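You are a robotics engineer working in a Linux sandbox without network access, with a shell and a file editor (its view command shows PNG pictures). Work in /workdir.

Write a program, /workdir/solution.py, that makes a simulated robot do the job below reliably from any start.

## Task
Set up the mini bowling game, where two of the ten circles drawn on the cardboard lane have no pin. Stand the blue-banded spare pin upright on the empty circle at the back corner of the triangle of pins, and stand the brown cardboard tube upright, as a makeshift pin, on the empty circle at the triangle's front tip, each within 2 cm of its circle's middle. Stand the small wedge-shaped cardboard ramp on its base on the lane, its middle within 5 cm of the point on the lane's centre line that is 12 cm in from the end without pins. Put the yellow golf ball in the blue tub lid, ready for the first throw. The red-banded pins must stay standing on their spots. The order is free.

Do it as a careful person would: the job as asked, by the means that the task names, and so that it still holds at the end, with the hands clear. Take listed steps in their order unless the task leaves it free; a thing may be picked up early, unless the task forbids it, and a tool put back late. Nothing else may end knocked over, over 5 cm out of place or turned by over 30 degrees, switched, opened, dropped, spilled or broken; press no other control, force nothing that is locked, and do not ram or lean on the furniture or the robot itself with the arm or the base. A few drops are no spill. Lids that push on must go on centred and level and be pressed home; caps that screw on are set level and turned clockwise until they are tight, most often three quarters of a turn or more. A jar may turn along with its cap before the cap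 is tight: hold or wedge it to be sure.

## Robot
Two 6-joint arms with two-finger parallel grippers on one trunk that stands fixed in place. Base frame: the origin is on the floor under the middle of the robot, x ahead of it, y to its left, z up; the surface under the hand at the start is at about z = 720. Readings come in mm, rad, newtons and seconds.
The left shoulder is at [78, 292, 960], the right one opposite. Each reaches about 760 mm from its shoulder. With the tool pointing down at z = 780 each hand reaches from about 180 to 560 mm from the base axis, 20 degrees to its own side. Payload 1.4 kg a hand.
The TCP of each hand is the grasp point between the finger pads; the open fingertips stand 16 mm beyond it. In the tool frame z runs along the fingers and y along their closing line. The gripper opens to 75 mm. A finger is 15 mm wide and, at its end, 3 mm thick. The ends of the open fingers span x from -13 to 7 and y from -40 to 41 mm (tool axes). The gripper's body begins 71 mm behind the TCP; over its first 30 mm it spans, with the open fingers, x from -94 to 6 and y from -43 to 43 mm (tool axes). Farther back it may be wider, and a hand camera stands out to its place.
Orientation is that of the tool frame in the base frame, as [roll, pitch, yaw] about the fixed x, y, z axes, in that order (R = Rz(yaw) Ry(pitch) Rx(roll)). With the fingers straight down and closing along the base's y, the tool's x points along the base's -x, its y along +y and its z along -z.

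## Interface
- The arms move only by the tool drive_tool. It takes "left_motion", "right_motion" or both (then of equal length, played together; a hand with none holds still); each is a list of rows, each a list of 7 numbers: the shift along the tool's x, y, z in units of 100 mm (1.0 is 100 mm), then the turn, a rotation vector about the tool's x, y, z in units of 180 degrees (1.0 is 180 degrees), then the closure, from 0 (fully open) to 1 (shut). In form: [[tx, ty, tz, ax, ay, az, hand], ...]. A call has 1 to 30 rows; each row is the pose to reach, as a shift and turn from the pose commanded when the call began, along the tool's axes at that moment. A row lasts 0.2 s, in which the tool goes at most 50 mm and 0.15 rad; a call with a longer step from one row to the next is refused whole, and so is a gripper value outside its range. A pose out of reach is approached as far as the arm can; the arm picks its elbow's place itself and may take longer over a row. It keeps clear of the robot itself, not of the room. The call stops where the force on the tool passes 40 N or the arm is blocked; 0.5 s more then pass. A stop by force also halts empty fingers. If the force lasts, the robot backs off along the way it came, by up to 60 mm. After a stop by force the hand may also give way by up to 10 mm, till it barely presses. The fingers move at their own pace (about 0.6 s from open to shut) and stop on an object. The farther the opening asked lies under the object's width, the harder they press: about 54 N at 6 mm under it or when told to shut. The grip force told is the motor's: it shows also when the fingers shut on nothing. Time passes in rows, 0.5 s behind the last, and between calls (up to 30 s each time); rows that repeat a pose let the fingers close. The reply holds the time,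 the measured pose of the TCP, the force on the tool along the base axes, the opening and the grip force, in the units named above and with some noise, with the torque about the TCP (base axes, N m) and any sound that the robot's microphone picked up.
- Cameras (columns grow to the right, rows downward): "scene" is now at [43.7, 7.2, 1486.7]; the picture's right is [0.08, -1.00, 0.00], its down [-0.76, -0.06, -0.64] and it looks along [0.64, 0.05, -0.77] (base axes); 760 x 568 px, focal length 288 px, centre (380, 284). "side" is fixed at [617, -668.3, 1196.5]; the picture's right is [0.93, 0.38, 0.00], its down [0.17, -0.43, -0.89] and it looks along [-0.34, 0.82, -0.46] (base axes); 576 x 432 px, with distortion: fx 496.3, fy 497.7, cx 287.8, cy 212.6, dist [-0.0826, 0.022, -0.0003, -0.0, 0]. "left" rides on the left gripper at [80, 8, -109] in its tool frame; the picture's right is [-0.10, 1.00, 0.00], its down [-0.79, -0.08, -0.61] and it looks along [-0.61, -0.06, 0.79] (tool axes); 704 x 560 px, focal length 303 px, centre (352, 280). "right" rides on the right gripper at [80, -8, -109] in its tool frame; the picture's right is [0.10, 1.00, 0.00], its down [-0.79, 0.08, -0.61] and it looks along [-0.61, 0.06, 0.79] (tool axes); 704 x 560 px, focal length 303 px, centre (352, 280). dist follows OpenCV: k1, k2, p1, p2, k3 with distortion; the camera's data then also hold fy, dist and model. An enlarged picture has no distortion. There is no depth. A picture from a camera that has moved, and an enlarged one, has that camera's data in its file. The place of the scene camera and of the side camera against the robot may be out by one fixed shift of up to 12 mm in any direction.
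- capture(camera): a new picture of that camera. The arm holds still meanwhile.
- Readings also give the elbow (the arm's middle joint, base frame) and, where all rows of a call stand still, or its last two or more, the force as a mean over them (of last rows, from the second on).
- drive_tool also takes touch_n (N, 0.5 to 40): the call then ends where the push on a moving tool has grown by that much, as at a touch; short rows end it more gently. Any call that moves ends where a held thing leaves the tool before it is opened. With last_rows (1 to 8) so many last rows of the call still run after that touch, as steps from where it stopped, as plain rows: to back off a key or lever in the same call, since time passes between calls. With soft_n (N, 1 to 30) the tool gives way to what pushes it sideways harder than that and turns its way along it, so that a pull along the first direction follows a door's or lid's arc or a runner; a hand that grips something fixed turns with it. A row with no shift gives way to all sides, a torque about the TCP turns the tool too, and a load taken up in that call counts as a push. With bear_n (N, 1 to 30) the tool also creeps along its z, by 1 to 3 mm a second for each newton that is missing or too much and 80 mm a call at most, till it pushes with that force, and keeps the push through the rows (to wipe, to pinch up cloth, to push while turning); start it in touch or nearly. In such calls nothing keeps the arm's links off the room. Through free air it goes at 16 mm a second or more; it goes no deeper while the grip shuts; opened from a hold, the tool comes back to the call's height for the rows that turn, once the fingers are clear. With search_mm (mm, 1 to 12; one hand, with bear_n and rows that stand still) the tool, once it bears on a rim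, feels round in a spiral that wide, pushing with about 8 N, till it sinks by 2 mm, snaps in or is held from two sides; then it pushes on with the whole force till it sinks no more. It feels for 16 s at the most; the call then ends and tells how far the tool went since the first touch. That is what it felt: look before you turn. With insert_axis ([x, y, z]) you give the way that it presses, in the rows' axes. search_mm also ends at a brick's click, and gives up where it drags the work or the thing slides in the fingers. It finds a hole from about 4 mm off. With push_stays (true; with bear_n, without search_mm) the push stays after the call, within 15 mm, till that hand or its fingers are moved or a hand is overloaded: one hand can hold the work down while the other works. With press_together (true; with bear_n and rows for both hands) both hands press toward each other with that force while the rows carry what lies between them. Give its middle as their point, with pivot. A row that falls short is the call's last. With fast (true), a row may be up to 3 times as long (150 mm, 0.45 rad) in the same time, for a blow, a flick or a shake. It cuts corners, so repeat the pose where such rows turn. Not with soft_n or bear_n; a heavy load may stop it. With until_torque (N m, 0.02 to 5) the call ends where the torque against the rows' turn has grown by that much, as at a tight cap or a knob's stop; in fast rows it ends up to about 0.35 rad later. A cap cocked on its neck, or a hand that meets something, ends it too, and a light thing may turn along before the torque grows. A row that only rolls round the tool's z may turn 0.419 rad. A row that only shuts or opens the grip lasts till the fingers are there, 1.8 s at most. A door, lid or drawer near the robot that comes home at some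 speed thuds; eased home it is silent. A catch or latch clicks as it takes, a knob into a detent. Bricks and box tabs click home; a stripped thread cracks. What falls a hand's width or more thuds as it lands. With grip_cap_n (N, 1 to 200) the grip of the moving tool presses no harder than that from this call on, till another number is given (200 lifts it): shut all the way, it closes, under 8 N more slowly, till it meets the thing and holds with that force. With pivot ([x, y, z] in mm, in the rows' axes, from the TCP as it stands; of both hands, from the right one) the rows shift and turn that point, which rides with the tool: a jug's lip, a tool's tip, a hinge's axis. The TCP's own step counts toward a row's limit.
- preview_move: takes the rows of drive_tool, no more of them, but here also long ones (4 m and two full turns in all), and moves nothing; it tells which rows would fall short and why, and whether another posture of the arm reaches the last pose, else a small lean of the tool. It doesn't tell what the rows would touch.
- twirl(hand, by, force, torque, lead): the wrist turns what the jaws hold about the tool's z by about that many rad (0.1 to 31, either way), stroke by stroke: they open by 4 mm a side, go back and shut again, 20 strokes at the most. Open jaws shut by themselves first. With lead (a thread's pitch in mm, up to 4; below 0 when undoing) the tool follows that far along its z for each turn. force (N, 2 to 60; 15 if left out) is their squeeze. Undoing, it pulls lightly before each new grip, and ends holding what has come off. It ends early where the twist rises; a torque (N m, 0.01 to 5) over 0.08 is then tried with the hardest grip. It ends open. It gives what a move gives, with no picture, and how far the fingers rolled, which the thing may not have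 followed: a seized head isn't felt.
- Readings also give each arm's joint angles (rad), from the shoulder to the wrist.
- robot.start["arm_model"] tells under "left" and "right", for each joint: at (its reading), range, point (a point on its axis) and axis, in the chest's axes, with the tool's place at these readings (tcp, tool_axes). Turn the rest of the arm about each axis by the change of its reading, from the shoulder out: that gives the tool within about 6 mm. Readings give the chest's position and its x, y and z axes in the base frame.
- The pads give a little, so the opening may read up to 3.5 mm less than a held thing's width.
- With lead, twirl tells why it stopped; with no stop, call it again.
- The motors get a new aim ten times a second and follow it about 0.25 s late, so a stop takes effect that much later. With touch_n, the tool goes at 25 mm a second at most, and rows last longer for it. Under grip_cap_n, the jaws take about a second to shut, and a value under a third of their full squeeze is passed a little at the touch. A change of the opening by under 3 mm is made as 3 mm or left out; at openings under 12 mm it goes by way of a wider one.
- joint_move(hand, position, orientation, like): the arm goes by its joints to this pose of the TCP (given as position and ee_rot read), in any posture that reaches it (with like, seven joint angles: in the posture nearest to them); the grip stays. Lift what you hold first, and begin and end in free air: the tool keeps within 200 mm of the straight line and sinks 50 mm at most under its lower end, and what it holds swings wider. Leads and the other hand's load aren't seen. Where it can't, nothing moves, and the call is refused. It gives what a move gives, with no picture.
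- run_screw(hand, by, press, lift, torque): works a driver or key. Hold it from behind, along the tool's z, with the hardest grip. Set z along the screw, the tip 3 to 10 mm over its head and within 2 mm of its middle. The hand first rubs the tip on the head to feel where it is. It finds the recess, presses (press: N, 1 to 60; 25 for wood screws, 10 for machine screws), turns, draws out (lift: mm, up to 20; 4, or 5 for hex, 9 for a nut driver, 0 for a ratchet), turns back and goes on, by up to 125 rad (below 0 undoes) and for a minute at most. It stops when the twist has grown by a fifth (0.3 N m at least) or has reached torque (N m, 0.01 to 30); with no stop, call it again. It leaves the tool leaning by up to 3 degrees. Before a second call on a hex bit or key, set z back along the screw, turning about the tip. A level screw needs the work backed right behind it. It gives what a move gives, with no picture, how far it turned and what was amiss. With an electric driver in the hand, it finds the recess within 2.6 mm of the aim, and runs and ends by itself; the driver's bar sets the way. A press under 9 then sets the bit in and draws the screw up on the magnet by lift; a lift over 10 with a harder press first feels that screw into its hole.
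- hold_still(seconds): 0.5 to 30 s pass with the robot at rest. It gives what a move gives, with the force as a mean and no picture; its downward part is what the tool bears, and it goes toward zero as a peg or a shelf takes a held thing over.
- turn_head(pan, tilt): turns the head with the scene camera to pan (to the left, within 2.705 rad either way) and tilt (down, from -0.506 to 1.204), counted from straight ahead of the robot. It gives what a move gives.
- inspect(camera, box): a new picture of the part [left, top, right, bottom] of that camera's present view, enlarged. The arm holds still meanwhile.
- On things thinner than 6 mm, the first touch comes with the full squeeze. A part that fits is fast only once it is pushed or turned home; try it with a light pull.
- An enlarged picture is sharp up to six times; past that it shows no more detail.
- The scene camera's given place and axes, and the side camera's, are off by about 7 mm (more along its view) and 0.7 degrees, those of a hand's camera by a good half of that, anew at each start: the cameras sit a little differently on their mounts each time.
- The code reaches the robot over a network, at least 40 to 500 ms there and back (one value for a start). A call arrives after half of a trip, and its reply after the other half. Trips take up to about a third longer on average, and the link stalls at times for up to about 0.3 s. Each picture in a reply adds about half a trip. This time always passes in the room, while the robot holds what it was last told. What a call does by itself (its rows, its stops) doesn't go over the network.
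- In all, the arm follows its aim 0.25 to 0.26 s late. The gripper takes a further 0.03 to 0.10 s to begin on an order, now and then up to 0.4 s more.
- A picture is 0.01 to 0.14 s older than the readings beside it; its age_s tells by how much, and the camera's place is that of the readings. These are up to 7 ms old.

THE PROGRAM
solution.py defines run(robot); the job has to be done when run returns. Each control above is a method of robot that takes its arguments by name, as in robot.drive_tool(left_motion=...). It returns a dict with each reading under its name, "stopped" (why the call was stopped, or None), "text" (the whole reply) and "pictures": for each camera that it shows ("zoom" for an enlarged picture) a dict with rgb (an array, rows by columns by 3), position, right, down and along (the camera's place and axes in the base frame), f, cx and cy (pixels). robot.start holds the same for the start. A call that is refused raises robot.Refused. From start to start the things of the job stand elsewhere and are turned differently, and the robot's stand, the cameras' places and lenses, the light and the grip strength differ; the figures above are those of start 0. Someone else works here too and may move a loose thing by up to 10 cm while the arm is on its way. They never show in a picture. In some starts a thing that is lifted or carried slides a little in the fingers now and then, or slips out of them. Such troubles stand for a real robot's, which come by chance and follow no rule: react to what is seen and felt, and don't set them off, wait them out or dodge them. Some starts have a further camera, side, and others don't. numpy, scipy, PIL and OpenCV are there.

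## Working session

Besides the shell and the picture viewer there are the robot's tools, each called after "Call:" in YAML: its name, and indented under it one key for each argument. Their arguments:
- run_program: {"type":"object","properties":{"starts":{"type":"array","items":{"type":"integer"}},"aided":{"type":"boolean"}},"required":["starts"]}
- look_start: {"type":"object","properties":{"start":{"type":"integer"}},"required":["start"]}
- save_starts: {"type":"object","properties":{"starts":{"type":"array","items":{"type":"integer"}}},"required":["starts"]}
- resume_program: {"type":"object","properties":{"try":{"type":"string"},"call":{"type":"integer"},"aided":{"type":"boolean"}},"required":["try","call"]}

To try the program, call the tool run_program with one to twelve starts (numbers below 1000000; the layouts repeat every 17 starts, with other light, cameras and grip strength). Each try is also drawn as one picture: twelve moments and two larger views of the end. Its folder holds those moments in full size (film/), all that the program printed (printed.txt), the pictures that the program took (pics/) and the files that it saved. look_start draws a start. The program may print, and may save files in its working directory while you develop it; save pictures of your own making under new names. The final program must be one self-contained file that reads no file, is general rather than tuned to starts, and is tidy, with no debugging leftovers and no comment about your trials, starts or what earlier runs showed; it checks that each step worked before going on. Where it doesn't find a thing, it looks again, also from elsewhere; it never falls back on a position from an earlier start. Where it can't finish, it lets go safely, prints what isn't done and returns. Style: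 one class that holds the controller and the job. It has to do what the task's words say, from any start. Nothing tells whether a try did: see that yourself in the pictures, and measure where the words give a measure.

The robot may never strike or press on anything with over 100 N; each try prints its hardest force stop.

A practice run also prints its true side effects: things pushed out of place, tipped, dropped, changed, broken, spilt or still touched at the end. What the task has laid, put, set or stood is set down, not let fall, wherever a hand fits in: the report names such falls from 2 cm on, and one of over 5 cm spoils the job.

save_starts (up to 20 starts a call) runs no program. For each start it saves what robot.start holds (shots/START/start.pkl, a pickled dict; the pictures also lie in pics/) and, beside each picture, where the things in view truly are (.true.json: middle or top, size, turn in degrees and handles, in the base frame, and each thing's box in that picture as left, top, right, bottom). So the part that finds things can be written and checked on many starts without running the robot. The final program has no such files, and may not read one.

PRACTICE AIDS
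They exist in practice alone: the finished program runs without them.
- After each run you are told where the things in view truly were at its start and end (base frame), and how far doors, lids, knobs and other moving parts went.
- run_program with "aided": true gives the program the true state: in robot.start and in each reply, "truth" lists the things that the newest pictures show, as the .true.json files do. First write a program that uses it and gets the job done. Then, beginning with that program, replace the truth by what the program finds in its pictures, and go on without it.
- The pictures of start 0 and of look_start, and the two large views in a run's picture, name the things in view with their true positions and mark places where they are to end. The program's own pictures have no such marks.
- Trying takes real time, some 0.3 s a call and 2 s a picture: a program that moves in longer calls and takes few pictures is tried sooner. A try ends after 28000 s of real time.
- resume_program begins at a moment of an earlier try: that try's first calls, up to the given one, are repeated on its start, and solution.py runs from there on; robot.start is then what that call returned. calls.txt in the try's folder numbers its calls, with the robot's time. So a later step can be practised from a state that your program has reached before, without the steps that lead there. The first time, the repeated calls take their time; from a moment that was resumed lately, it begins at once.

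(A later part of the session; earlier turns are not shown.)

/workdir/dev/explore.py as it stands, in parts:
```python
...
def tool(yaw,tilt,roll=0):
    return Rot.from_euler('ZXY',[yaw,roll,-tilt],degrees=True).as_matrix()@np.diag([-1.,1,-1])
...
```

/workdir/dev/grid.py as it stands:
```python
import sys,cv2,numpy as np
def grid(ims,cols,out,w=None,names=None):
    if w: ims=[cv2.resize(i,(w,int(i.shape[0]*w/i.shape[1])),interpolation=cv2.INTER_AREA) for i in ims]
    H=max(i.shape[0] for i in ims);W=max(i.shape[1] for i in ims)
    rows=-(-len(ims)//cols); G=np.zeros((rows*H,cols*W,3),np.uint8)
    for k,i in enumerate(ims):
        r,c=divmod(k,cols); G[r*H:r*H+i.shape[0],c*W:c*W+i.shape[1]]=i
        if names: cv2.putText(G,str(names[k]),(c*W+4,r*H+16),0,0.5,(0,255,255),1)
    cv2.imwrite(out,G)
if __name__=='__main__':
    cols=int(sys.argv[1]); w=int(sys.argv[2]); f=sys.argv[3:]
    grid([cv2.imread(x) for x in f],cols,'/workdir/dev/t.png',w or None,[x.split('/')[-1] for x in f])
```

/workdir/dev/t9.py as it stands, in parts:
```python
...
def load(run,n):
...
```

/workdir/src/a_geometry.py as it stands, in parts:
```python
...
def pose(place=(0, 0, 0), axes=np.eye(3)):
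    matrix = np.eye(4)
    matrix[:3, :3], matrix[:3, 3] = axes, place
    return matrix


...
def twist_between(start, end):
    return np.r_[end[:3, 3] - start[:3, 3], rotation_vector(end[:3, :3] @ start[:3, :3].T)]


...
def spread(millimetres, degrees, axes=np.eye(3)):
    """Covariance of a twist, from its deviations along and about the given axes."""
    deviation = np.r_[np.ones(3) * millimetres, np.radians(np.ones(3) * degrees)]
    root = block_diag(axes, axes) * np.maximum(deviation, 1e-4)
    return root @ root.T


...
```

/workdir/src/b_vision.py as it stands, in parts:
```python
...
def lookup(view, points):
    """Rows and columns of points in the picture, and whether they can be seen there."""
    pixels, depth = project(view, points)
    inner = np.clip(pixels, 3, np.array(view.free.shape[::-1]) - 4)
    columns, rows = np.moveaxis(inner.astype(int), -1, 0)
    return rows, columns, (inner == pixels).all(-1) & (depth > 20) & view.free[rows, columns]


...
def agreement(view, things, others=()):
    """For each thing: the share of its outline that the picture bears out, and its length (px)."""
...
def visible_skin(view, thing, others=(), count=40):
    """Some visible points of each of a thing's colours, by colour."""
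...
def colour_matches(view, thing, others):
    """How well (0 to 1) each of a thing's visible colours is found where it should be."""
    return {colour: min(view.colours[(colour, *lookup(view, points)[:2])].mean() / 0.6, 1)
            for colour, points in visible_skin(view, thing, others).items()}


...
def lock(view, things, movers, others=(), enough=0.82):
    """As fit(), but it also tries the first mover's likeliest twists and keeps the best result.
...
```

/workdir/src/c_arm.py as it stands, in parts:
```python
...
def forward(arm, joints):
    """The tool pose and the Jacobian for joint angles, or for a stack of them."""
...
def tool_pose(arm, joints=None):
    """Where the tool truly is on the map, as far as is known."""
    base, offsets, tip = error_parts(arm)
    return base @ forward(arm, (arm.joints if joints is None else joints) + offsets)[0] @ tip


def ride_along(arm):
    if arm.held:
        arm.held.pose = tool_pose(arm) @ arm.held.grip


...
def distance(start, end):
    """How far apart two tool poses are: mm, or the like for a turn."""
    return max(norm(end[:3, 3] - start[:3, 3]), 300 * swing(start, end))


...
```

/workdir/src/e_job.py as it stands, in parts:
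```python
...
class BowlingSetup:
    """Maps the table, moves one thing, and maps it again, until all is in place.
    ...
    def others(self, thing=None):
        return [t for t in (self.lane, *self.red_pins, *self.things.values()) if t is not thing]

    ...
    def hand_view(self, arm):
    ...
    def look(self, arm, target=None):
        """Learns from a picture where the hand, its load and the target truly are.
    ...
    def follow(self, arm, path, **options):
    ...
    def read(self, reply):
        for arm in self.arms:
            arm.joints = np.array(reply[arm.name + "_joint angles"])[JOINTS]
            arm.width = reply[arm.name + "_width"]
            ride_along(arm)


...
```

View /workdir/dev/t.png

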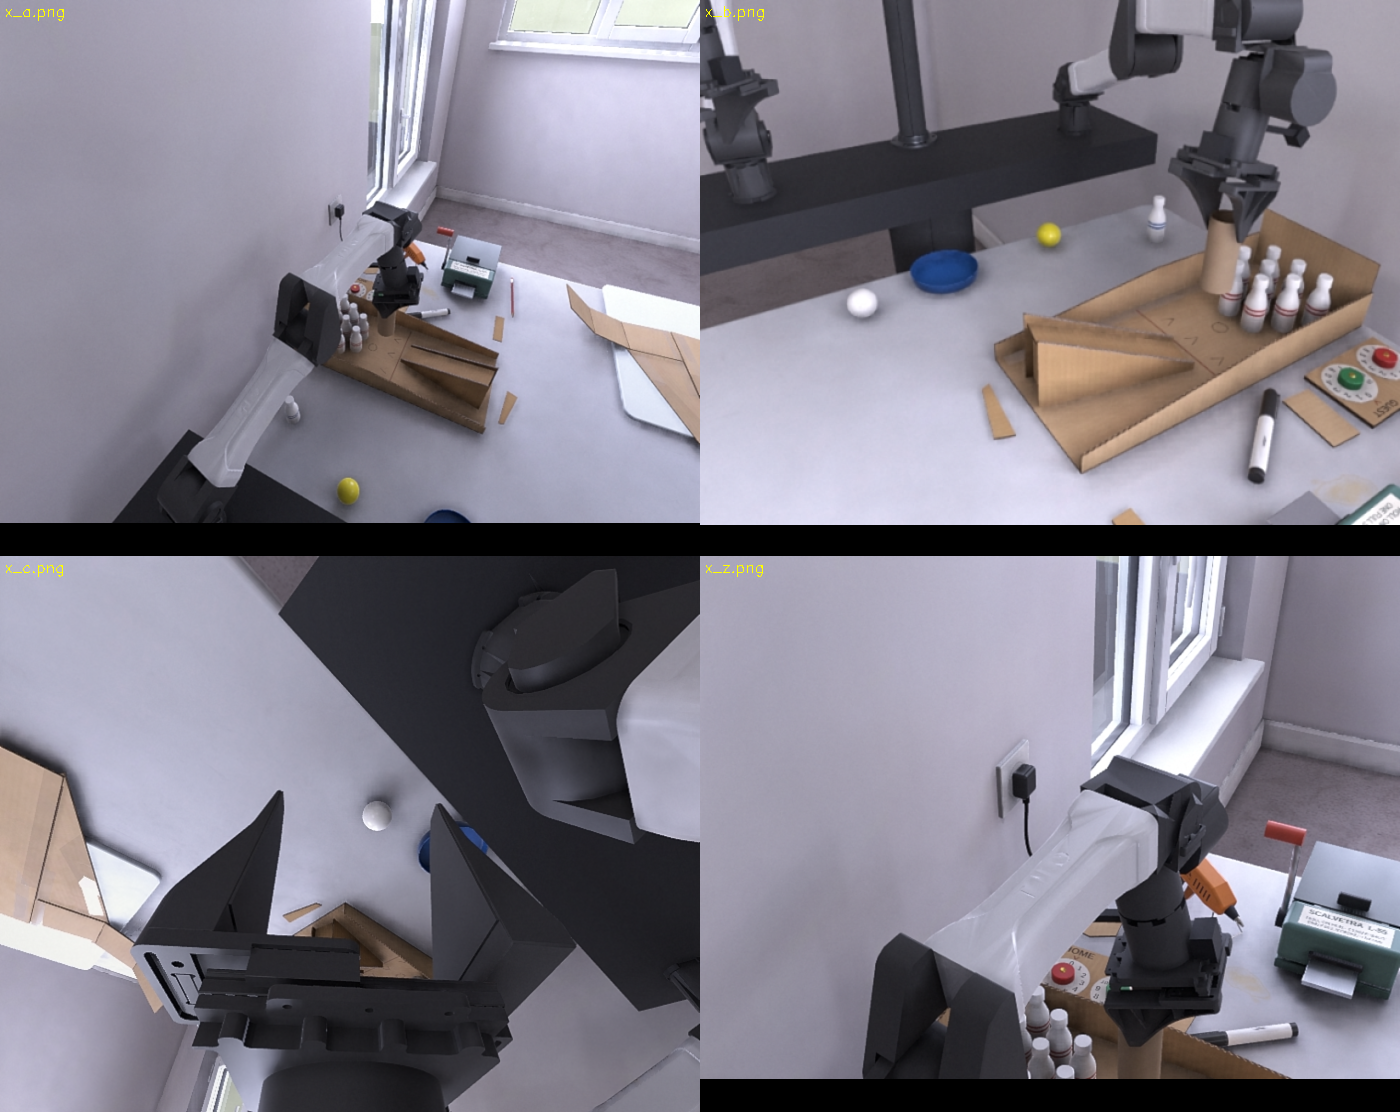

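```bash
cd /workdir; cat > solution.py <<'EOF'
import numpy as np, cv2, pickle
def run(robot):
    out=[]
    for i in range(14):
        r=robot.capture(camera='left'); out.append(r['pictures']['left'])
        if i>5:
            r=robot.hold_still(seconds=0.5); print(r['clock'],r['left_position'],r['left_force'],r['left_joint angles'])
    pickle.dump(out,open('p.pkl','wb'))
EOF
```

```text
(no output)
```

Call:
resume_program:
  try: "008_start26"
  call: 98

```text
start 26: the program ran to its end; ended at 199 s after 22 calls; force stops 0; side effects: card tube is still touched; picture: runs/011_start26/film.png
truly, at the start (base frame, mm): blue-banded spare pin middle [311.0, 319.0, 762.0], turned 23.0 degrees; cardboard tube middle [317.0, 209.0, 770.0], turned -40.0 degrees; front pin spot top [563.0, 230.0, 723.0], turned 90.0 degrees; small trial ramp middle [380.0, -91.0, 770.0], turned 108.0 degrees; head of the lane top [563.0, 37.0, 723.0], turned 90.0 degrees; golf ball middle [230.0, 141.0, 741.0], turned -66.0 degrees; blue tub lid top [233.0, -57.0, 724.0], turned 1.0 degrees; tub lid middle [233.0, -57.0, 729.0], turned 1.0 degrees; bowling pin middle [518.0, 308.0, 766.0], turned -70.0 degrees; golf ball middle [270.0, -200.0, 741.0], turned 90.0 degrees; bowling pin middle [541.0, 347.0, 766.0], turned 50.0 degrees; bowling pin middle [540.0, 269.0, 766.0], turned 170.0 degrees; bowling pin middle [563.0, 308.0, 766.0], turned -110.0 degrees; bowling pin middle [586.0, 347.0, 766.0], turned 10.0 degrees; bowling pin middle [586.0, 269.0, 766.0], turned 130.0 degrees; bowling pin middle [608.0, 308.0, 766.0], turned -150.0 degrees
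truly, at the end (base frame, mm): blue-banded spare pin middle [311.0, 319.0, 762.0], turned 23.0 degrees; cardboard tube middle [565.0, 201.0, 857.0], turned -90.0 degrees; front pin spot top [563.0, 230.0, 723.0], turned 90.0 degrees; small trial ramp middle [560.0, 41.0, 774.0], turned 78.0 degrees; head of the lane top [564.0, 37.0, 723.0], turned 90.0 degrees; golf ball middle [230.0, 141.0, 741.0], turned -66.0 degrees; blue tub lid top [233.0, -57.0, 724.0], turned 1.0 degrees; bowling pin middle [586.0, 269.0, 766.0], turned 130.0 degrees; bowling pin middle [541.0, 269.0, 766.0], turned 170.0 degrees; bowling lane middle [564.0, 170.0, 772.0], turned 90.0 degrees; bowling pin middle [563.0, 308.0, 766.0], turned -110.0 degrees; bowling pin middle [608.0, 308.0, 766.0], turned -150.0 degrees; bowling pin middle [518.0, 308.0, 766.0], turned -70.0 degrees; bowling pin middle [586.0, 347.0, 766.0], turned 10.0 degrees; bowling pin middle [541.0, 347.0, 766.0], turned 50.0 degrees; bowling pin middle [631.0, 348.0, 766.0], turned -30.0 degrees
190.5 [570.3, 204.0, 900.3] [-13.8, 1.9, -4.4] [0.161, 1.028, 0.0, 0.593, 1.36, 1.25, -1.246]
191.7 [570.4, 204.0, 900.3] [-13.2, 1.2, -3.9] [0.161, 1.028, 0.0, 0.593, 1.36, 1.25, -1.246]
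192.8 [570.5, 204.0, 900.3] [-12.6, 1.0, -4.2] [0.161, 1.028, 0.0, 0.592, 1.36, 1.25, -1.246]
194.1 [570.6, 204.0, 900.3] [-12.6, 2.1, -3.4] [0.161, 1.028, 0.0, 0.592, 1.36, 1.25, -1.246]
195.2 [570.6, 204.1, 900.3] [-12.7, 0.8, -3.8] [0.161, 1.028, 0.0, 0.592, 1.36, 1.25, -1.246]
196.4 [570.7, 204.1, 900.3] [-12.6, 0.5, -2.8] [0.161, 1.028, 0.0, 0.592, 1.36, 1.25, -1.246]
197.7 [570.8, 204.1, 900.3] [-11.5, 0.7, -3.4] [0.161, 1.028, 0.0, 0.592, 1.36, 1.25, -1.246]
198.8 [570.8, 204.1, 900.3] [-12.5, 1.3, -3.0] [0.161, 1.028, 0.0, 0.59, 1.36, 1.25, -1.246]
```

```bash
cd /workdir/dev; tail -24 ../runs/011_start26/calls.txt | tr '\n' ';'; cat > t11.py <<'EOF'
from t9 import *
for P in pickle.load(open('/workdir/runs/011_start26/p.pkl','rb')):
    job,arm,_,_=load('008_start26',26); job.robot=Record(capture=lambda camera:{'pictures':{camera:P}})
    view=job.hand_view(arm); tool=tool_pose(arm)
    s=lock(view,job.others(arm.held),[([view,arm.held],tool[:3,3],spread(12,3))],[arm.held],0.75)[0]; tw=twist_between(tool,view.pose@inv(arm.mount)); print('%.2f'%s,tw[:3],np.degrees(tw[3:]),P['position'])
EOF
python t11.py
```

```text
97 183.9 s drive_tool;98 188.5 s drive_tool;99 188.5 s capture;100 188.7 s capture;101 188.8 s capture;102 188.9 s capture;103 189.1 s capture;104 189.2 s capture;105 189.3 s capture;106 190.5 s hold_still;107 190.5 s capture;108 191.7 s hold_still;109 191.7 s capture;110 192.8 s hold_still;111 192.9 s capture;112 194.1 s hold_still;113 194.1 s capture;114 195.2 s hold_still;115 195.3 s capture;116 196.4 s hold_still;117 196.5 s capture;118 197.7 s hold_still;119 197.7 s capture;120 198.8 s hold_still;0.89 [-23.07   1.3  -22.39] [ 0.9   6.96 -0.43] [555.5 315.8 976.3]
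0.87 [-21.31   1.2  -22.68] [ 0.83  6.67 -0.42] [555.4 315.9 974. ]
0.89 [-19.07   0.95 -21.2 ] [ 0.69  6.26 -0.39] [555.5 315.9 974.1]
0.89 [-16.56   0.67 -17.85] [ 0.55  5.49 -0.41] [555.6 315.9 974.3]
0.89 [-14.1    0.28 -14.49] [ 0.43  4.73 -0.36] [555.6 315.9 974.3]
0.89 [-12.43   0.04 -12.1 ] [ 0.33  4.17 -0.38] [555.6 315.9 974.2]
0.88 [-10.19  -0.21  -8.98] [ 0.19  3.49 -0.4 ] [555.7 315.9 974.3]
0.89 [-6.42 -0.94 -3.46] [ 0.01  2.22 -0.39] [556.7 315.9 975.9]
0.89 [-6.28 -0.87 -3.47] [-0.    2.23 -0.38] [556.8 315.9 975.9]
0.89 [-6.28 -0.8  -3.47] [-0.01  2.2  -0.38] [556.8 315.9 975.9]
0.89 [-6.25 -0.77 -3.48] [-0.03  2.18 -0.37] [556.9 316.  975.9]
0.89 [-6.15 -0.76 -3.51] [-0.02  2.19 -0.37] [556.9 316.  975.9]
0.89 [-6.08 -0.74 -3.51] [-0.01  2.18 -0.37] [557.  316.  975.9]
0.89 [-6.13 -0.66 -3.53] [-0.04  2.15 -0.34] [557.  316.  975.9]
```

```bash
cd /workdir/dev; cat > mk.py <<'EOF'
from common import *
import base64
L=pickle.load(open('/workdir/runs/008_start26/log.pkl','rb'))
i=[i for i,(k,l) in enumerate(L) if k=='look' and l['n']==26][0]
data=base64.b64encode(pickle.dumps((L[i][1]['arm'],L[i-1][1]))).decode()
src=''.join(open(f).read() for f in sorted(glob.glob('/workdir/src/*.py')))
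open('/workdir/solution.py','w').write(src+'''
import pickle,base64
def run(robot):
    a,f=pickle.loads(base64.b64decode(%r))
    arm=Record(**a); arm.held=None; arm.joints=f['q0']; arm.command=f['c0']; arm.sag=f['sag']
    job=BowlingSetup.__new__(BowlingSetup); job.robot=robot; job.arms=[arm]
    path=np.vstack([f['q0'],f['path']]); out=[]
    def res(p,n): 
        t=np.linspace(0,len(p)-1,n); return np.array([np.interp(t,np.arange(len(p)),c) for c in p.T]).T[1:]
    for name,p in (('slow',res(path,58)),('short',path[1:-3]),('same',path[1:]),('mid',path[1:-8])):
        job.follow(arm,p); q=arm.joints
        ps=[robot.capture(camera='left')['pictures']['left']]; r=robot.hold_still(seconds=1.5)
        ps.append(robot.capture(camera='left')['pictures']['left']); out.append((name,q,ps,r['left_force']))
        job.follow(arm,np.vstack([p[::-1],path[:1]]))
    pickle.dump(out,open('p.pkl','wb'))
'''%data)
EOF
python mk.py
```

```text
(no output)
```

Call:
resume_program:
  try: "008_start26"
  call: 97

```text
start 26: the program ran to its end; ended at 243 s after 22 calls; force stops 0; side effects: card tube is still touched; picture: runs/012_start26/film.png
truly, at the start (base frame, mm): blue-banded spare pin middle [311.0, 319.0, 762.0], turned 23.0 degrees; cardboard tube middle [317.0, 209.0, 770.0], turned -40.0 degrees; front pin spot top [563.0, 230.0, 723.0], turned 90.0 degrees; small trial ramp middle [380.0, -91.0, 770.0], turned 108.0 degrees; head of the lane top [563.0, 37.0, 723.0], turned 90.0 degrees; golf ball middle [230.0, 141.0, 741.0], turned -66.0 degrees; blue tub lid top [233.0, -57.0, 724.0], turned 1.0 degrees; tub lid middle [233.0, -57.0, 729.0], turned 1.0 degrees; bowling pin middle [518.0, 308.0, 766.0], turned -70.0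 degrees; golf ball middle [270.0, -200.0, 741.0], turned 90.0 degrees; bowling pin middle [541.0, 347.0, 766.0], turned 50.0 degrees; bowling pin middle [540.0, 269.0, 766.0], turned 170.0 degrees; bowling pin middle [563.0, 308.0, 766.0], turned -110.0 degrees; bowling pin middle [586.0, 347.0, 766.0], turned 10.0 degrees; bowling pin middle [586.0, 269.0, 766.0], turned 130.0 degrees; bowling pin middle [608.0, 308.0, 766.0], turned -150.0 degrees
truly, at the end (base frame, mm): blue-banded spare pin middle [311.0, 319.0, 762.0], turned 23.0 degrees; cardboard tube middle [316.0, 210.0, 855.0], turned -40.0 degrees; front pin spot top [563.0, 230.0, 723.0], turned 90.0 degrees; small trial ramp middle [560.0, 41.0, 774.0], turned 78.0 degrees; head of the lane top [564.0, 37.0, 723.0], turned 90.0 degrees; golf ball middle [230.0, 141.0, 741.0], turned -66.0 degrees; blue tub lid top [233.0, -57.0, 724.0], turned 1.0 degrees; bowling pin middle [518.0, 308.0, 766.0], turned -70.0 degrees; bowling pin middle [541.0, 269.0, 766.0], turned 170.0 degrees; bowling lane middle [564.0, 170.0, 772.0], turned 90.0 degrees; bowling pin middle [541.0, 347.0, 766.0], turned 50.0 degrees; golf ball middle [270.0, -200.0, 741.0], turned 90.0 degrees; bowling pin middle [563.0, 308.0, 766.0], turned -110.0 degrees; bowling pin middle [586.0, 269.0, 766.0], turned 130.0 degrees; tub lid middle [233.0, -57.0, 729.0], turned 1.0 degrees; bowling pin middle [586.0, 347.0, 766.0], turned 10.0 degrees
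```

```bash
cd /workdir/dev; cat > t11.py <<'EOF'
from t9 import *
for name,q,ps,F in pickle.load(open('/workdir/runs/%s_start26/p.pkl'%sys.argv[1],'rb')):
  for P in ps:
    job,arm,_,_=load('008_start26',26); arm.joints=q; ride_along(arm); job.robot=Record(capture=lambda camera:{'pictures':{camera:P}})
    view=job.hand_view(arm); tool=tool_pose(arm)
    s=lock(view,job.others(arm.held),[([view,arm.held],tool[:3,3],spread(12,3))],[arm.held],0.75)[0]; tw=twist_between(tool,view.pose@inv(arm.mount)); print(name,q,'%.2f'%s,tw[:3],np.degrees(tw[3:]),F)
EOF
python t11.py 012
```

```text
slow [ 0.16  1.03  0.59  1.36  1.25 -1.25] 0.89 [-10.89  -0.52  -6.22] [ 0.21  3.28 -0.36] [-11.6, 0.8, -3.8]
slow [ 0.16  1.03  0.59  1.36  1.25 -1.25] 0.90 [-7.73 -0.98 -1.78] [ 0.04  2.21 -0.37] [-11.6, 0.8, -3.8]
short [ 0.17  0.76  1.08  1.14  1.26 -1.1 ] 0.88 [-3.51 -0.86  1.08] [-0.18  2.15 -0.24] [-5.4, 0.1, -1.7]
short [ 0.17  0.76  1.08  1.14  1.26 -1.1 ] 0.88 [-3.4  -0.88  1.01] [-0.17  2.16 -0.23] [-5.4, 0.1, -1.7]
same [ 0.16  1.01  0.59  1.36  1.26 -1.25] 0.88 [-23.38   2.05 -22.58] [ 0.85  7.14 -0.38] [-9.2, 0.6, -3.4]
same [ 0.16  1.01  0.59  1.36  1.26 -1.25] 0.89 [-13.26   0.94 -15.92] [ 0.2   4.71 -0.25] [-9.2, 0.6, -3.4]
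mid [ 0.21  0.46  1.56  0.9   1.32 -0.82] 0.85 [-2.06 -1.03  1.5 ] [-0.18  1.55 -0.23] [-5.0, 0.7, -0.2]
mid [ 0.21  0.46  1.56  0.9   1.32 -0.82] 0.86 [-1.91 -0.98  1.54] [-0.18  1.55 -0.23] [-5.0, 0.7, -0.2]
```

```bash
cd /workdir; tail -36 runs/008_start18/trace.txt | head -30 | cut -c1-290; for s in 20 21 23 26 29; do grep -B1 '!! pick' runs/008_start$s/trace.txt | cut -c1-250; done
```

```text
  follow right 10 [353.3  32.1 875.7] miss [-1.7 -1.1  0.9] [-0.1  0.5  0. ] F [ -9.1 -10.3  -2. ] w 65.1 t 397.8
look 52 right ok share 0.88 at [353.2  30.4 875.1] corr [-0.1 -1.7 -0.6] [ 0.   0.3 -0.1] lane:0.86/1244 ramp:0.88/1136 ball:1.00/171 | dtarget [-1.9  2.5 -0. ] 4.0s
  follow right 8 [355.   37.  796.2] miss [ 1.9  1.4 -1.6] [-0.   0.  -0.2] F [0.9 0.2 1.7] w 65.1 t 402.4
  follow right 1 [350.8  33.5 791.3] miss [-2.3 -2.1 -6.5] [-0.7  0.4  0.1] F [ 3.1  2.1 -1.2] w 65.1 t 403.5
  follow right 1 [353.1  37.5 801.6] miss [-0.   1.8  3.7] [ 0.4 -0.5  0.3] F [ 1.5  0.7 -1.8] w 65.1 t 404.6
look 53 right ok share 0.88 at [352.1  36.7 800.5] corr [-0.9 -0.8 -1.1] [ 0.1 -0.1  0.1] lane:0.85/652 ramp:0.88/797 ball:1.00/239 | dtarget [-0.7  1.2  0. ] 4.2s
  follow right 4 [352.4  35.  761.9] miss [-0.  -1.8 -0.9] [-0.3  0.2 -0.1] F [-4.  -4.2  0.6] w 65.1 t 408.5
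look 54 right ok share 0.93 at [351.6  35.  761.8] corr [-0.9 -0.1 -0.2] [-0.  -0.2 -0. ] lane:0.83/332 ramp:0.98/332 ball:1.00/297 | dtarget [ 0.5 -0.9  0. ] 1.9s
  follow right 2 [352.8  36.5 743.5] miss [-0.2  0.6  0.6] [-0.1 -0.1 -0.1] F [-2.5 -2.3  1.3] w 65.1 t 411.8
look 55 right ok share 0.95 at [353.   36.5 742.4] corr [ 0.2 -0.  -1.1] [-0.1 -0.1 -0.1] lane:0.87/300 ramp:1.00/140 ball:1.00/320 | dtarget [-0.3 -0.4  0.1] 2.1s
opening right 0 -> 40.9
  follow right 3 [354.8  37.  753.3] miss [ 1.5  0.  -2.2] [-0.  -0.  -0.1] F [ 1.3  1.4 -3.1] w 40.9 t 419.4
look 56 right ok share 0.91 at [354.1  36.8 752.9] corr [-0.6 -0.2 -0.4] [-0.1  0.1  0. ] lane:0.86/367 ramp:0.98/256 ball:1.00/188 | held [354.6  37.6 732.2] lean 0.2 dgrip [ 0.6  0.1 -1. ] [-0. -0. -0.] 2.2s
ROUTE [0. 0. 3.] h50 t0 merit 18.6 [ 335.8 -154.7  776.7] 4s
  follow right 2 [354.5  38.6 777.3] miss [0.4 1.8 0.6] [ 0.  -0.   0.1] F [ 1.1  1.1 -2.4] w 40.9 t 424.3
  follow right 14 [ 333.  -156.1  776.4] miss [-2.8 -1.4 -0.3] [ 0.  -0.   0.2] F [ 3.2  3.7 -3.3] w 40.9 t 428.0
look 57 right ok share 0.96 at [ 335.  -155.2  777. ] corr [1.9 0.9 0.6] [ 0.3 -0.1  0.3] lane:1.00/562 ramp:0.56/117 lid:1.00/540 ball:1.00/164 white ball:1.00/156 | held [ 334.8 -155.2  757.5] lean 0.4 dgrip [ 1.1 -0.1 -1.2] [-0. -0.  0.] | dtarget [ 0.3 -0.2 -0.1] 2.0s
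  follow right 3 [ 341.6 -152.6  760. ] miss [4.7 1.4 3. ] [ 0.6 -0.7 -0.2] F [-2.7 -1.7  0.5] w 40.9 t 431.1
  follow right 1 [ 329.2 -159.   755.3] miss [-7.7 -5.  -1.8] [-0.7  1.2  0.1] F [-1.6 -0.8  0.6] w 40.9 t 432.3
  follow right 1 [ 342.3 -149.8  757.5] miss [5.4 4.2 0.5] [ 0.6 -0.9 -0.2] F [-1.6 -0.7 -0.3] w 40.9 t 433.4
look 58 right ok share 0.95 at [ 343.7 -150.8  758.5] corr [ 1.4 -1.   1. ] [ 0.2 -0.  -0.3] lane:0.96/482 ramp:0.47/95 lid:1.00/564 ball:1.00/188 white ball:1.00/112 | held [ 343.4 -151.1  739.7] lean 1.2 dgrip [ 0.5 -0.  -0.8] [-0. -0. -0.] | dtarget [-0.   0.  -0.1] 1.7s
  follow right 2 [ 336.9 -155.1  751.8] miss [-0.2 -1.5  1.6] [-0.1  0.1  0.1] F [-0.9 -0.8  1.2] w 40.9 t 436.3
look 59 right ok share 0.93 at [ 336.9 -154.9  751.4] corr [-0.   0.2 -0.3] [ 0.2  0.1 -0. ] lane:0.95/470 ramp:0.52/107 lid:0.98/608 ball:1.00/176 white ball:1.00/148 | held [ 335.7 -156.2  734.9] lean 0.2 dgrip [ 1.  -0.  -2.2] [ 0. -0.  0.] | dtarget [ 0.2 -0.1 -0. ] 1.9s
  follow right 2 [ 338.9 -152.1  743.9] miss [0.9 0.7 3.4] [-0.1  0.2  0.1] F [-3.1 -2.3  4.2] w 40.9 t 439.4
  follow right 1 [ 338.3 -152.5  742.9] miss [0.3 0.4 2.5] [-0.4 -0.5  0.1] F [2.5 2.6 8.4] w 40.9 t 440.5
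  follow right 1 [ 339.  -153.7  742.9] miss [ 1.  -0.8  2.5] [-0.3 -0.4 -0.1] F [2.1 1.9 9.1] w 40.9 t 441.7
look 60 right ok share 0.95 at [ 338.4 -152.9  743.8] corr [-0.6  0.7  0.9] [-0.   0.1  0.3] lane:0.98/481 ramp:0.60/122 lid:0.99/580 ball:1.00/172 white ball:1.00/140 | held [ 336.9 -154.9  728. ] lean 0.5 dgrip [ 0.6  0.  -0.8] [ 0. -0.  0.] 1.5s
  follow right 2 [ 337.6 -152.   743.5] miss [-0.6  0.4  3.8] [-0.   0.   0.2] F [ 1.   0.2 11.4] w 40.9 t 444.3
look 61 right ok share 0.93 at [ 338.3 -152.9  743.8] corr [ 0.7 -1.   0.4] [ 0.  -0.  -0.2] lane:0.96/481 ramp:0.47/126 lid:0.99/584 ball:1.00/172 white ball:1.00/148 | held [ 336.7 -155.   728.3] lean 0.5 dgrip [ 0.2  0.  -0.3] [ 0. -0.  0.] 1.9s
  follow right 2 [ 338.5 -152.7  743.8] miss [ 0.1 -0.6  4.4] [-0.1 -0.1 -0.1] F [-2.2 -1.1 14.3] w 40.9 t 447.3
look 42 left ok share 0.77 at [217.5 135.1 766. ] corr [-1.2  0.1  0.6] [ 0.3 -0.  -0.3] lid:1.00/378 ball:0.46/277 | dtarget [ 0.1  0.7 -0.1] 4.4s
!! pick RuntimeError('the ball is no longer where it was')
look 17 left ok share 0.87 at [375.2 199.  827.7] corr [-0.7 -0.4  0.8] [-0.1 -0.1 -0.1] lane:0.95/1124 ramp:0.97/673 tube:1.00/943 lid:1.00/390 ball:1.00/333 pin:0.24/440 white ball:0.90/106 | dtarget [ 0.2  0.2 -0.1] 3.1s
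!! pick RuntimeError('the pin seems to have moved')
look 40 left ok share 0.87 at [416.   78.2 874.2] corr [ 2.5 -1.3 -0.2] [ 0.5 -0.2 -0. ] lane:0.92/1647 ramp:0.96/396 tube:1.00/528 lid:0.96/446 ball:1.00/187 white ball:0.80/107 | dtarget [-1.  -1.4 -0. ] 5.4s
!! pick RuntimeError('the red pin seems to have moved')
look 19 left ok share 0.84 at [324.4 211.9 829.4] corr [ 1.2 -0.   0.3] [-0.  -0.1  0.2] lane:0.95/1324 ramp:0.70/609 tube:0.98/893 lid:0.99/442 ball:1.00/308 pin:0.19/268 white ball:0.85/131 | dtarget [ 0.1 -0.  -0.2] 4.3s
!! pick RuntimeError('the pin seems to have moved')
look 29 left ok share 0.82 at [330.9 319.5 857.4] corr [-0.1 -0.3 -0. ] [-0.1  0.1 -0.2] lane:0.94/1168 ramp:0.86/1146 ball:1.00/234 pin:0.74/620 | dtarget [-0.3  1.   0. ] 2.9s
!! pick RuntimeError('the red pin seems to have moved')
```

```bash
cd /workdir; python dev/grid.py 3 520 runs/008_start21/o017_left.jpg runs/008_start23/o040_left.jpg runs/008_start26/o019_left.jpg runs/008_start29/o029_left.jpg runs/008_start20/o042_left.jpg; cd dev; cat > t12.py <<'EOF'
from t9 import *
for run,n in (('008_start21',17),('008_start23',40),('008_start26',19),('008_start29',29),('008_start20',42)):
    job,arm,P,t=load(run,n); view=job.look(arm,t); T=job.others(); sh,ln=agreement(view,T)
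    print(run,[(x.kind,round(a,2),round(b),{int(k):round(float(v),2) for k,v in colour_matches(view,x,[y for y in T if y is not x]).items()}) for x,a,b in zip(T,sh.tolist(),ln.tolist()) if a<0.55 and b>100])
EOF
python t12.py
```

```text
008_start21 [('pin', 0.24, 424, {2: 0.0, 4: 1.0})]
008_start23 [('red pin', 0.26, 212, {3: 1.0, 4: 0.4})]
008_start26 [('pin', 0.21, 268, {2: 0.0, 4: 1.0})]
008_start29 [('red pin', 0.53, 173, {3: 1.0, 4: 1.0}), ('red pin', 0.3, 233, {3: 1.0, 4: 0.42})]
008_start20 [('ball', 0.5, 277, {1: 0.5})]
```

View /workdir/dev/t.png

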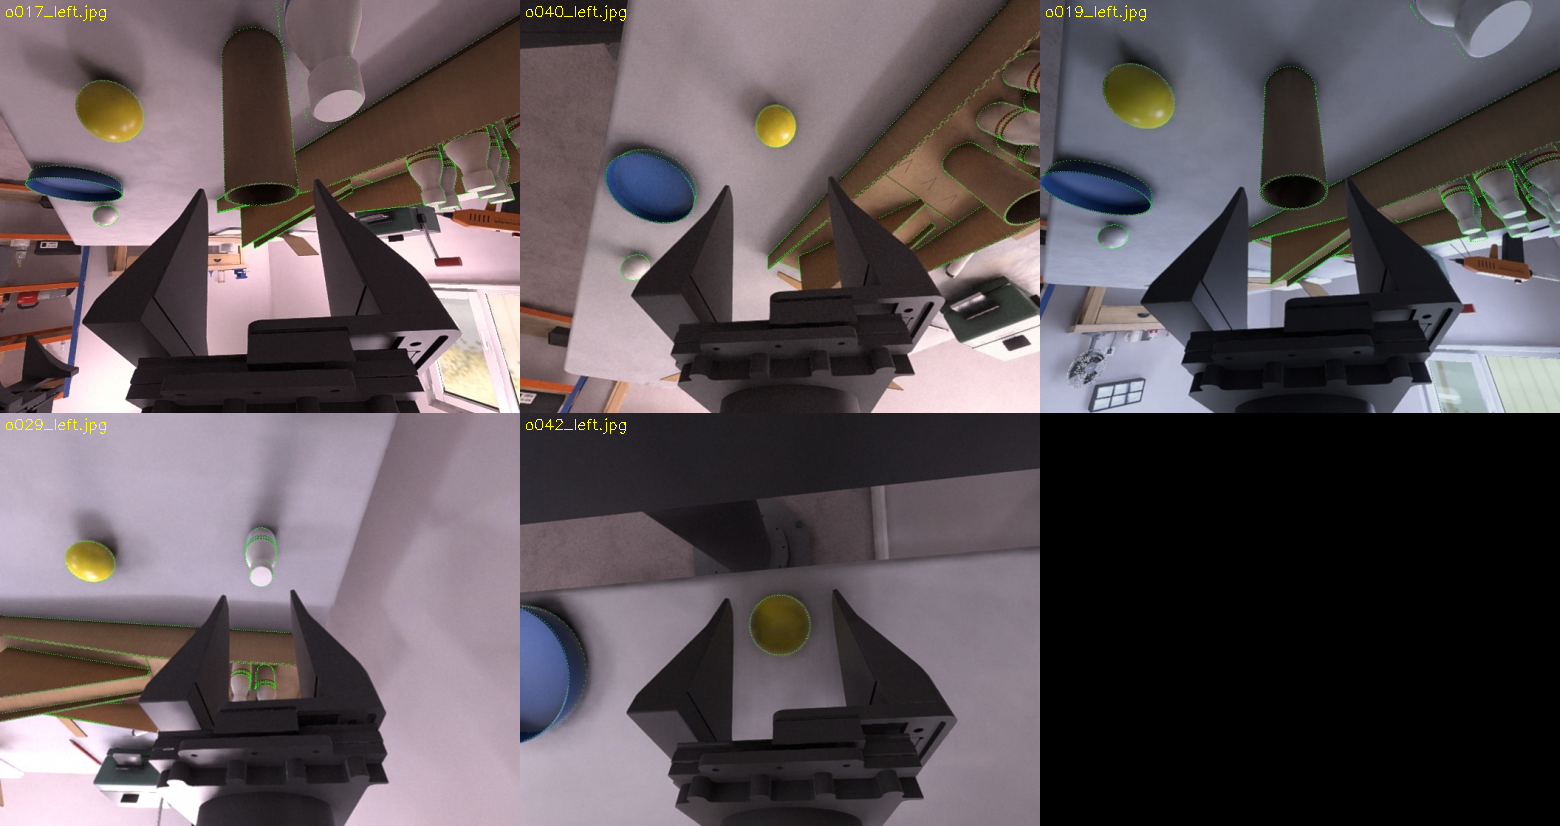

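```bash
cd /workdir; for d in runs/006_start0 runs/008_start*; do echo -n "${d#*_} "; grep -m1 find_all $d/trace.txt | python -c "
import sys,re,numpy as np
l=sys.stdin.read(); m={k.strip():np.array(v.split(),float) for k,v in re.findall(r'([a-z ]+) \[([-0-9. ]+)\] y',l)}
L=m['lane']; t=np.array([min((563,613,663),key=lambda x:abs(x-L[0])),min((120,170),key=lambda y:abs(y-L[1])),720])
print(' '.join('%s %d,%d'%(k,*(v-L+t)[:2]) for k,v in m.items()))"; done; cd dev; cat > t12.py <<'EOF'
from t9 import *
job,arm,P,t=load('008_start20',42); view=job.look(arm,t)
r,c,_=lookup(view,visible_skin(view,t)[1]); print((view.image[r,c]/[1,1.5,1.5])[:,1:].T)
for run,n in (('008_start23',40),('008_start26',19),('008_start21',17)):
    job,arm,P,t=load(run,n); view=job.look(arm,t)
    for x in (job.lane,job.things['tube'],job.things['ball']):
        p=visible_skin(view,x,[y for y in job.others() if y is not x],200); r,c,_=lookup(view,list(p.values())[0]); v=(view.image[r,c]/[1,1.5,1.5]); print(x.kind,np.percentile(v[:,1],[10,50,90]),np.percentile(v[:,2],[10,50,90]))
EOF
python t12.py
```

```text
start0 lane 613,120 ramp 429,-79 tube 399,176 lid 326,-92 ball 293,181 pin 391,267 white ball 318,-249
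start18 lane 613,120 ramp 445,-69 tube 363,160 lid 335,-145 ball 354,43 pin 366,243 white ball 317,-248
start20 lane 563,120 ramp 392,-46 tube 340,196 lid 245,-90 ball 223,127 pin 344,271 white ball 269,-250
start21 lane 613,120 ramp 438,-51 tube 386,193 lid 281,-112 ball 312,114 pin 376,253 white ball 319,-250
start23 lane 613,120 ramp 433,-82 tube 371,163 lid 305,-84 ball 394,79 pin 364,253 white ball 326,-255
start24 lane 613,120 ramp 430,-80 tube 373,189 lid 312,-114 ball 255,183 pin 362,263 white ball 321,-251
start25 lane 613,120 ramp 452,-6 tube 375,187 lid 284,-54 ball 253,99 pin 374,245 white ball 319,-250
start26 lane 563,170 ramp 381,-91 tube 316,208 lid 232,-57 ball 230,139 pin 309,317 white ball 270,-200
start27 lane 663,170 ramp 477,-28 tube 423,224 lid 359,-1 ball 318,136 pin 441,326 white ball 365,-197
start28 lane 613,170 ramp 428,-57 tube 392,224 lid 297,-16 ball 328,109 pin 373,326 white ball 318,-199
start29 lane 563,170 ramp 380,-30 tube 310,217 lid 256,-65 ball 356,142 pin 325,320 white ball 270,-201
start31 lane 613,120 ramp 429,-79 tube 392,186 lid 317,-8 ball 314,149 pin 384,273 white ball 317,-248
start33 lane 663,170 ramp 494,54 tube 397,202 lid 337,-97 ball 409,62 pin 410,307 white ball 366,-197
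[[0.52 0.53 0.38 1.03 0.87 0.58 1.08 0.6  0.76 0.56 0.95 0.4  0.88 0.63 0.54 0.12 0.5  0.36 1.05 0.71 0.33 0.46 0.34 0.39 0.88 0.37 0.31 0.56 1.28 0.56 0.6  0.25 0.27 0.26 1.05 0.35 1.17 0.35 0.41
  0.32]
 [0.21 0.21 0.14 0.45 0.38 0.24 0.46 0.24 0.29 0.23 0.41 0.15 0.37 0.25 0.21 0.05 0.18 0.14 0.47 0.29 0.13 0.18 0.13 0.15 0.37 0.15 0.13 0.23 0.57 0.22 0.24 0.1  0.1  0.11 0.46 0.13 0.52 0.13 0.15
  0.11]]
lane [0.3  0.43 0.49] [0.02 0.04 0.06]
tube [0.38 0.44 0.53] [0.01 0.03 0.04]
ball [0.46 0.73 1.21] [0.2  0.31 0.54]
lane [0.15 0.42 0.48] [0.   0.03 0.05]
tube [0.1  0.3  0.35] [-0.    0.02  0.04]
ball [0.3  0.74 1.15] [0.12 0.32 0.51]
lane [0.26 0.43 0.56] [0.   0.04 0.05]
tube [0.14 0.31 0.35] [-0.    0.02  0.04]
ball [0.2  0.73 1.18] [0.08 0.32 0.51]
```

```bash
cd /workdir/dev; cat > t13.py <<'EOF'
from common import *
seqs=[]
for d in sorted(glob.glob('/workdir/runs/00[78]_start*')):
    L=pickle.load(open(d+'/log.pkl','rb'))
    for name in ('left','right'):
        arms=[l['arm'] for k,l in L if k=='look' and l['arm']['name']==name]
        if not arms: continue
        arm=Record(**arms[0]); S=[]
        for k,l in L:
            if k=='follow' and l['arm']==name:
                place,way=l['q0'],np.zeros(6)
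                for j in l['path']:
                    m=np.abs(j-place)>0.0015; way=np.where(m,np.sign(j-place),way); place=np.where(m,j,place)
                moved=np.abs(l['q']-l['q0'])>0.002
                S.append((way,l['c']-l['q'],forward(arm,l['q'])[1],distance(*forward(arm,np.array([l['q0'],l['q']]))[0]),moved,l['q']))
        seqs.append((d[-7:]+name,S))
def ev(gs,gp,gl,clip=1.5,play0=PLAY,show=False):
    E=[]
    for n,S in seqs:
        sag,play=np.zeros(6),play0.copy()
        for way,lead,J,dist,moved,q in S:
            r=(lead-sag-way*play)*(way!=0)
            if dist<60: E.append(norm((J@r)[:3]))
            if dist<60:
                sag=sag+gs*r; play=np.clip(play+gp*way*r,0.2*PLAY,2*PLAY)
            else: sag=sag+gl*r
            sag=np.clip(sag,-np.radians(clip),np.radians(clip))
        if show: print(n,np.degrees(play),np.degrees(sag))
    return np.percentile(E,[50,75,90,97]).round(2),np.mean(E).round(2)
print('now',ev(1,0,1,9))
for gs,gp,gl in product((0.3,0.5,0.7),(0,0.15,0.3),(0.4,0.8)): print(gs,gp,gl,*ev(gs,gp,gl))
for c in (0.6,0.9,1.2): print(c,ev(0.5,0.15,0.6,c))
EOF
python t13.py
```

```text
now (array([2.57, 4.35, 6.34, 9.03]), np.float64(3.22))
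0.3 0 0.4 [2.36 3.85 5.82 8.82] 2.97
0.3 0 0.8 [2.4  4.   5.85 9.08] 3.07
0.3 0.15 0.4 [1.98 3.3  5.17 7.96] 2.61
0.3 0.15 0.8 [2.06 3.57 5.5  8.37] 2.72
0.3 0.3 0.4 [1.99 3.44 5.17 7.96] 2.62
0.3 0.3 0.8 [2.07 3.65 5.61 8.16] 2.76
0.5 0 0.4 [2.38 3.86 5.7  8.  ] 2.92
0.5 0 0.8 [2.45 3.96 5.78 8.13] 2.99
0.5 0.15 0.4 [1.95 3.32 5.15 7.1 ] 2.54
0.5 0.15 0.8 [2.02 3.4  5.33 7.56] 2.6
0.5 0.3 0.4 [1.97 3.36 5.11 7.56] 2.57
0.5 0.3 0.8 [2.08 3.4  5.33 7.84] 2.65
0.7 0 0.4 [2.39 3.89 5.74 8.15] 2.95
0.7 0 0.8 [2.43 3.95 5.8  8.22] 3.0
0.7 0.15 0.4 [2.02 3.36 5.09 6.85] 2.55
0.7 0.15 0.8 [2.01 3.36 5.32 7.51] 2.59
0.7 0.3 0.4 [2.05 3.39 5.07 7.64] 2.61
0.7 0.3 0.8 [2.09 3.44 5.24 7.8 ] 2.66
0.6 (array([1.99, 3.33, 5.21, 7.57]), np.float64(2.58))
0.9 (array([1.99, 3.32, 5.21, 7.57]), np.float64(2.56))
1.2 (array([2.  , 3.32, 5.21, 7.43]), np.float64(2.56))
```

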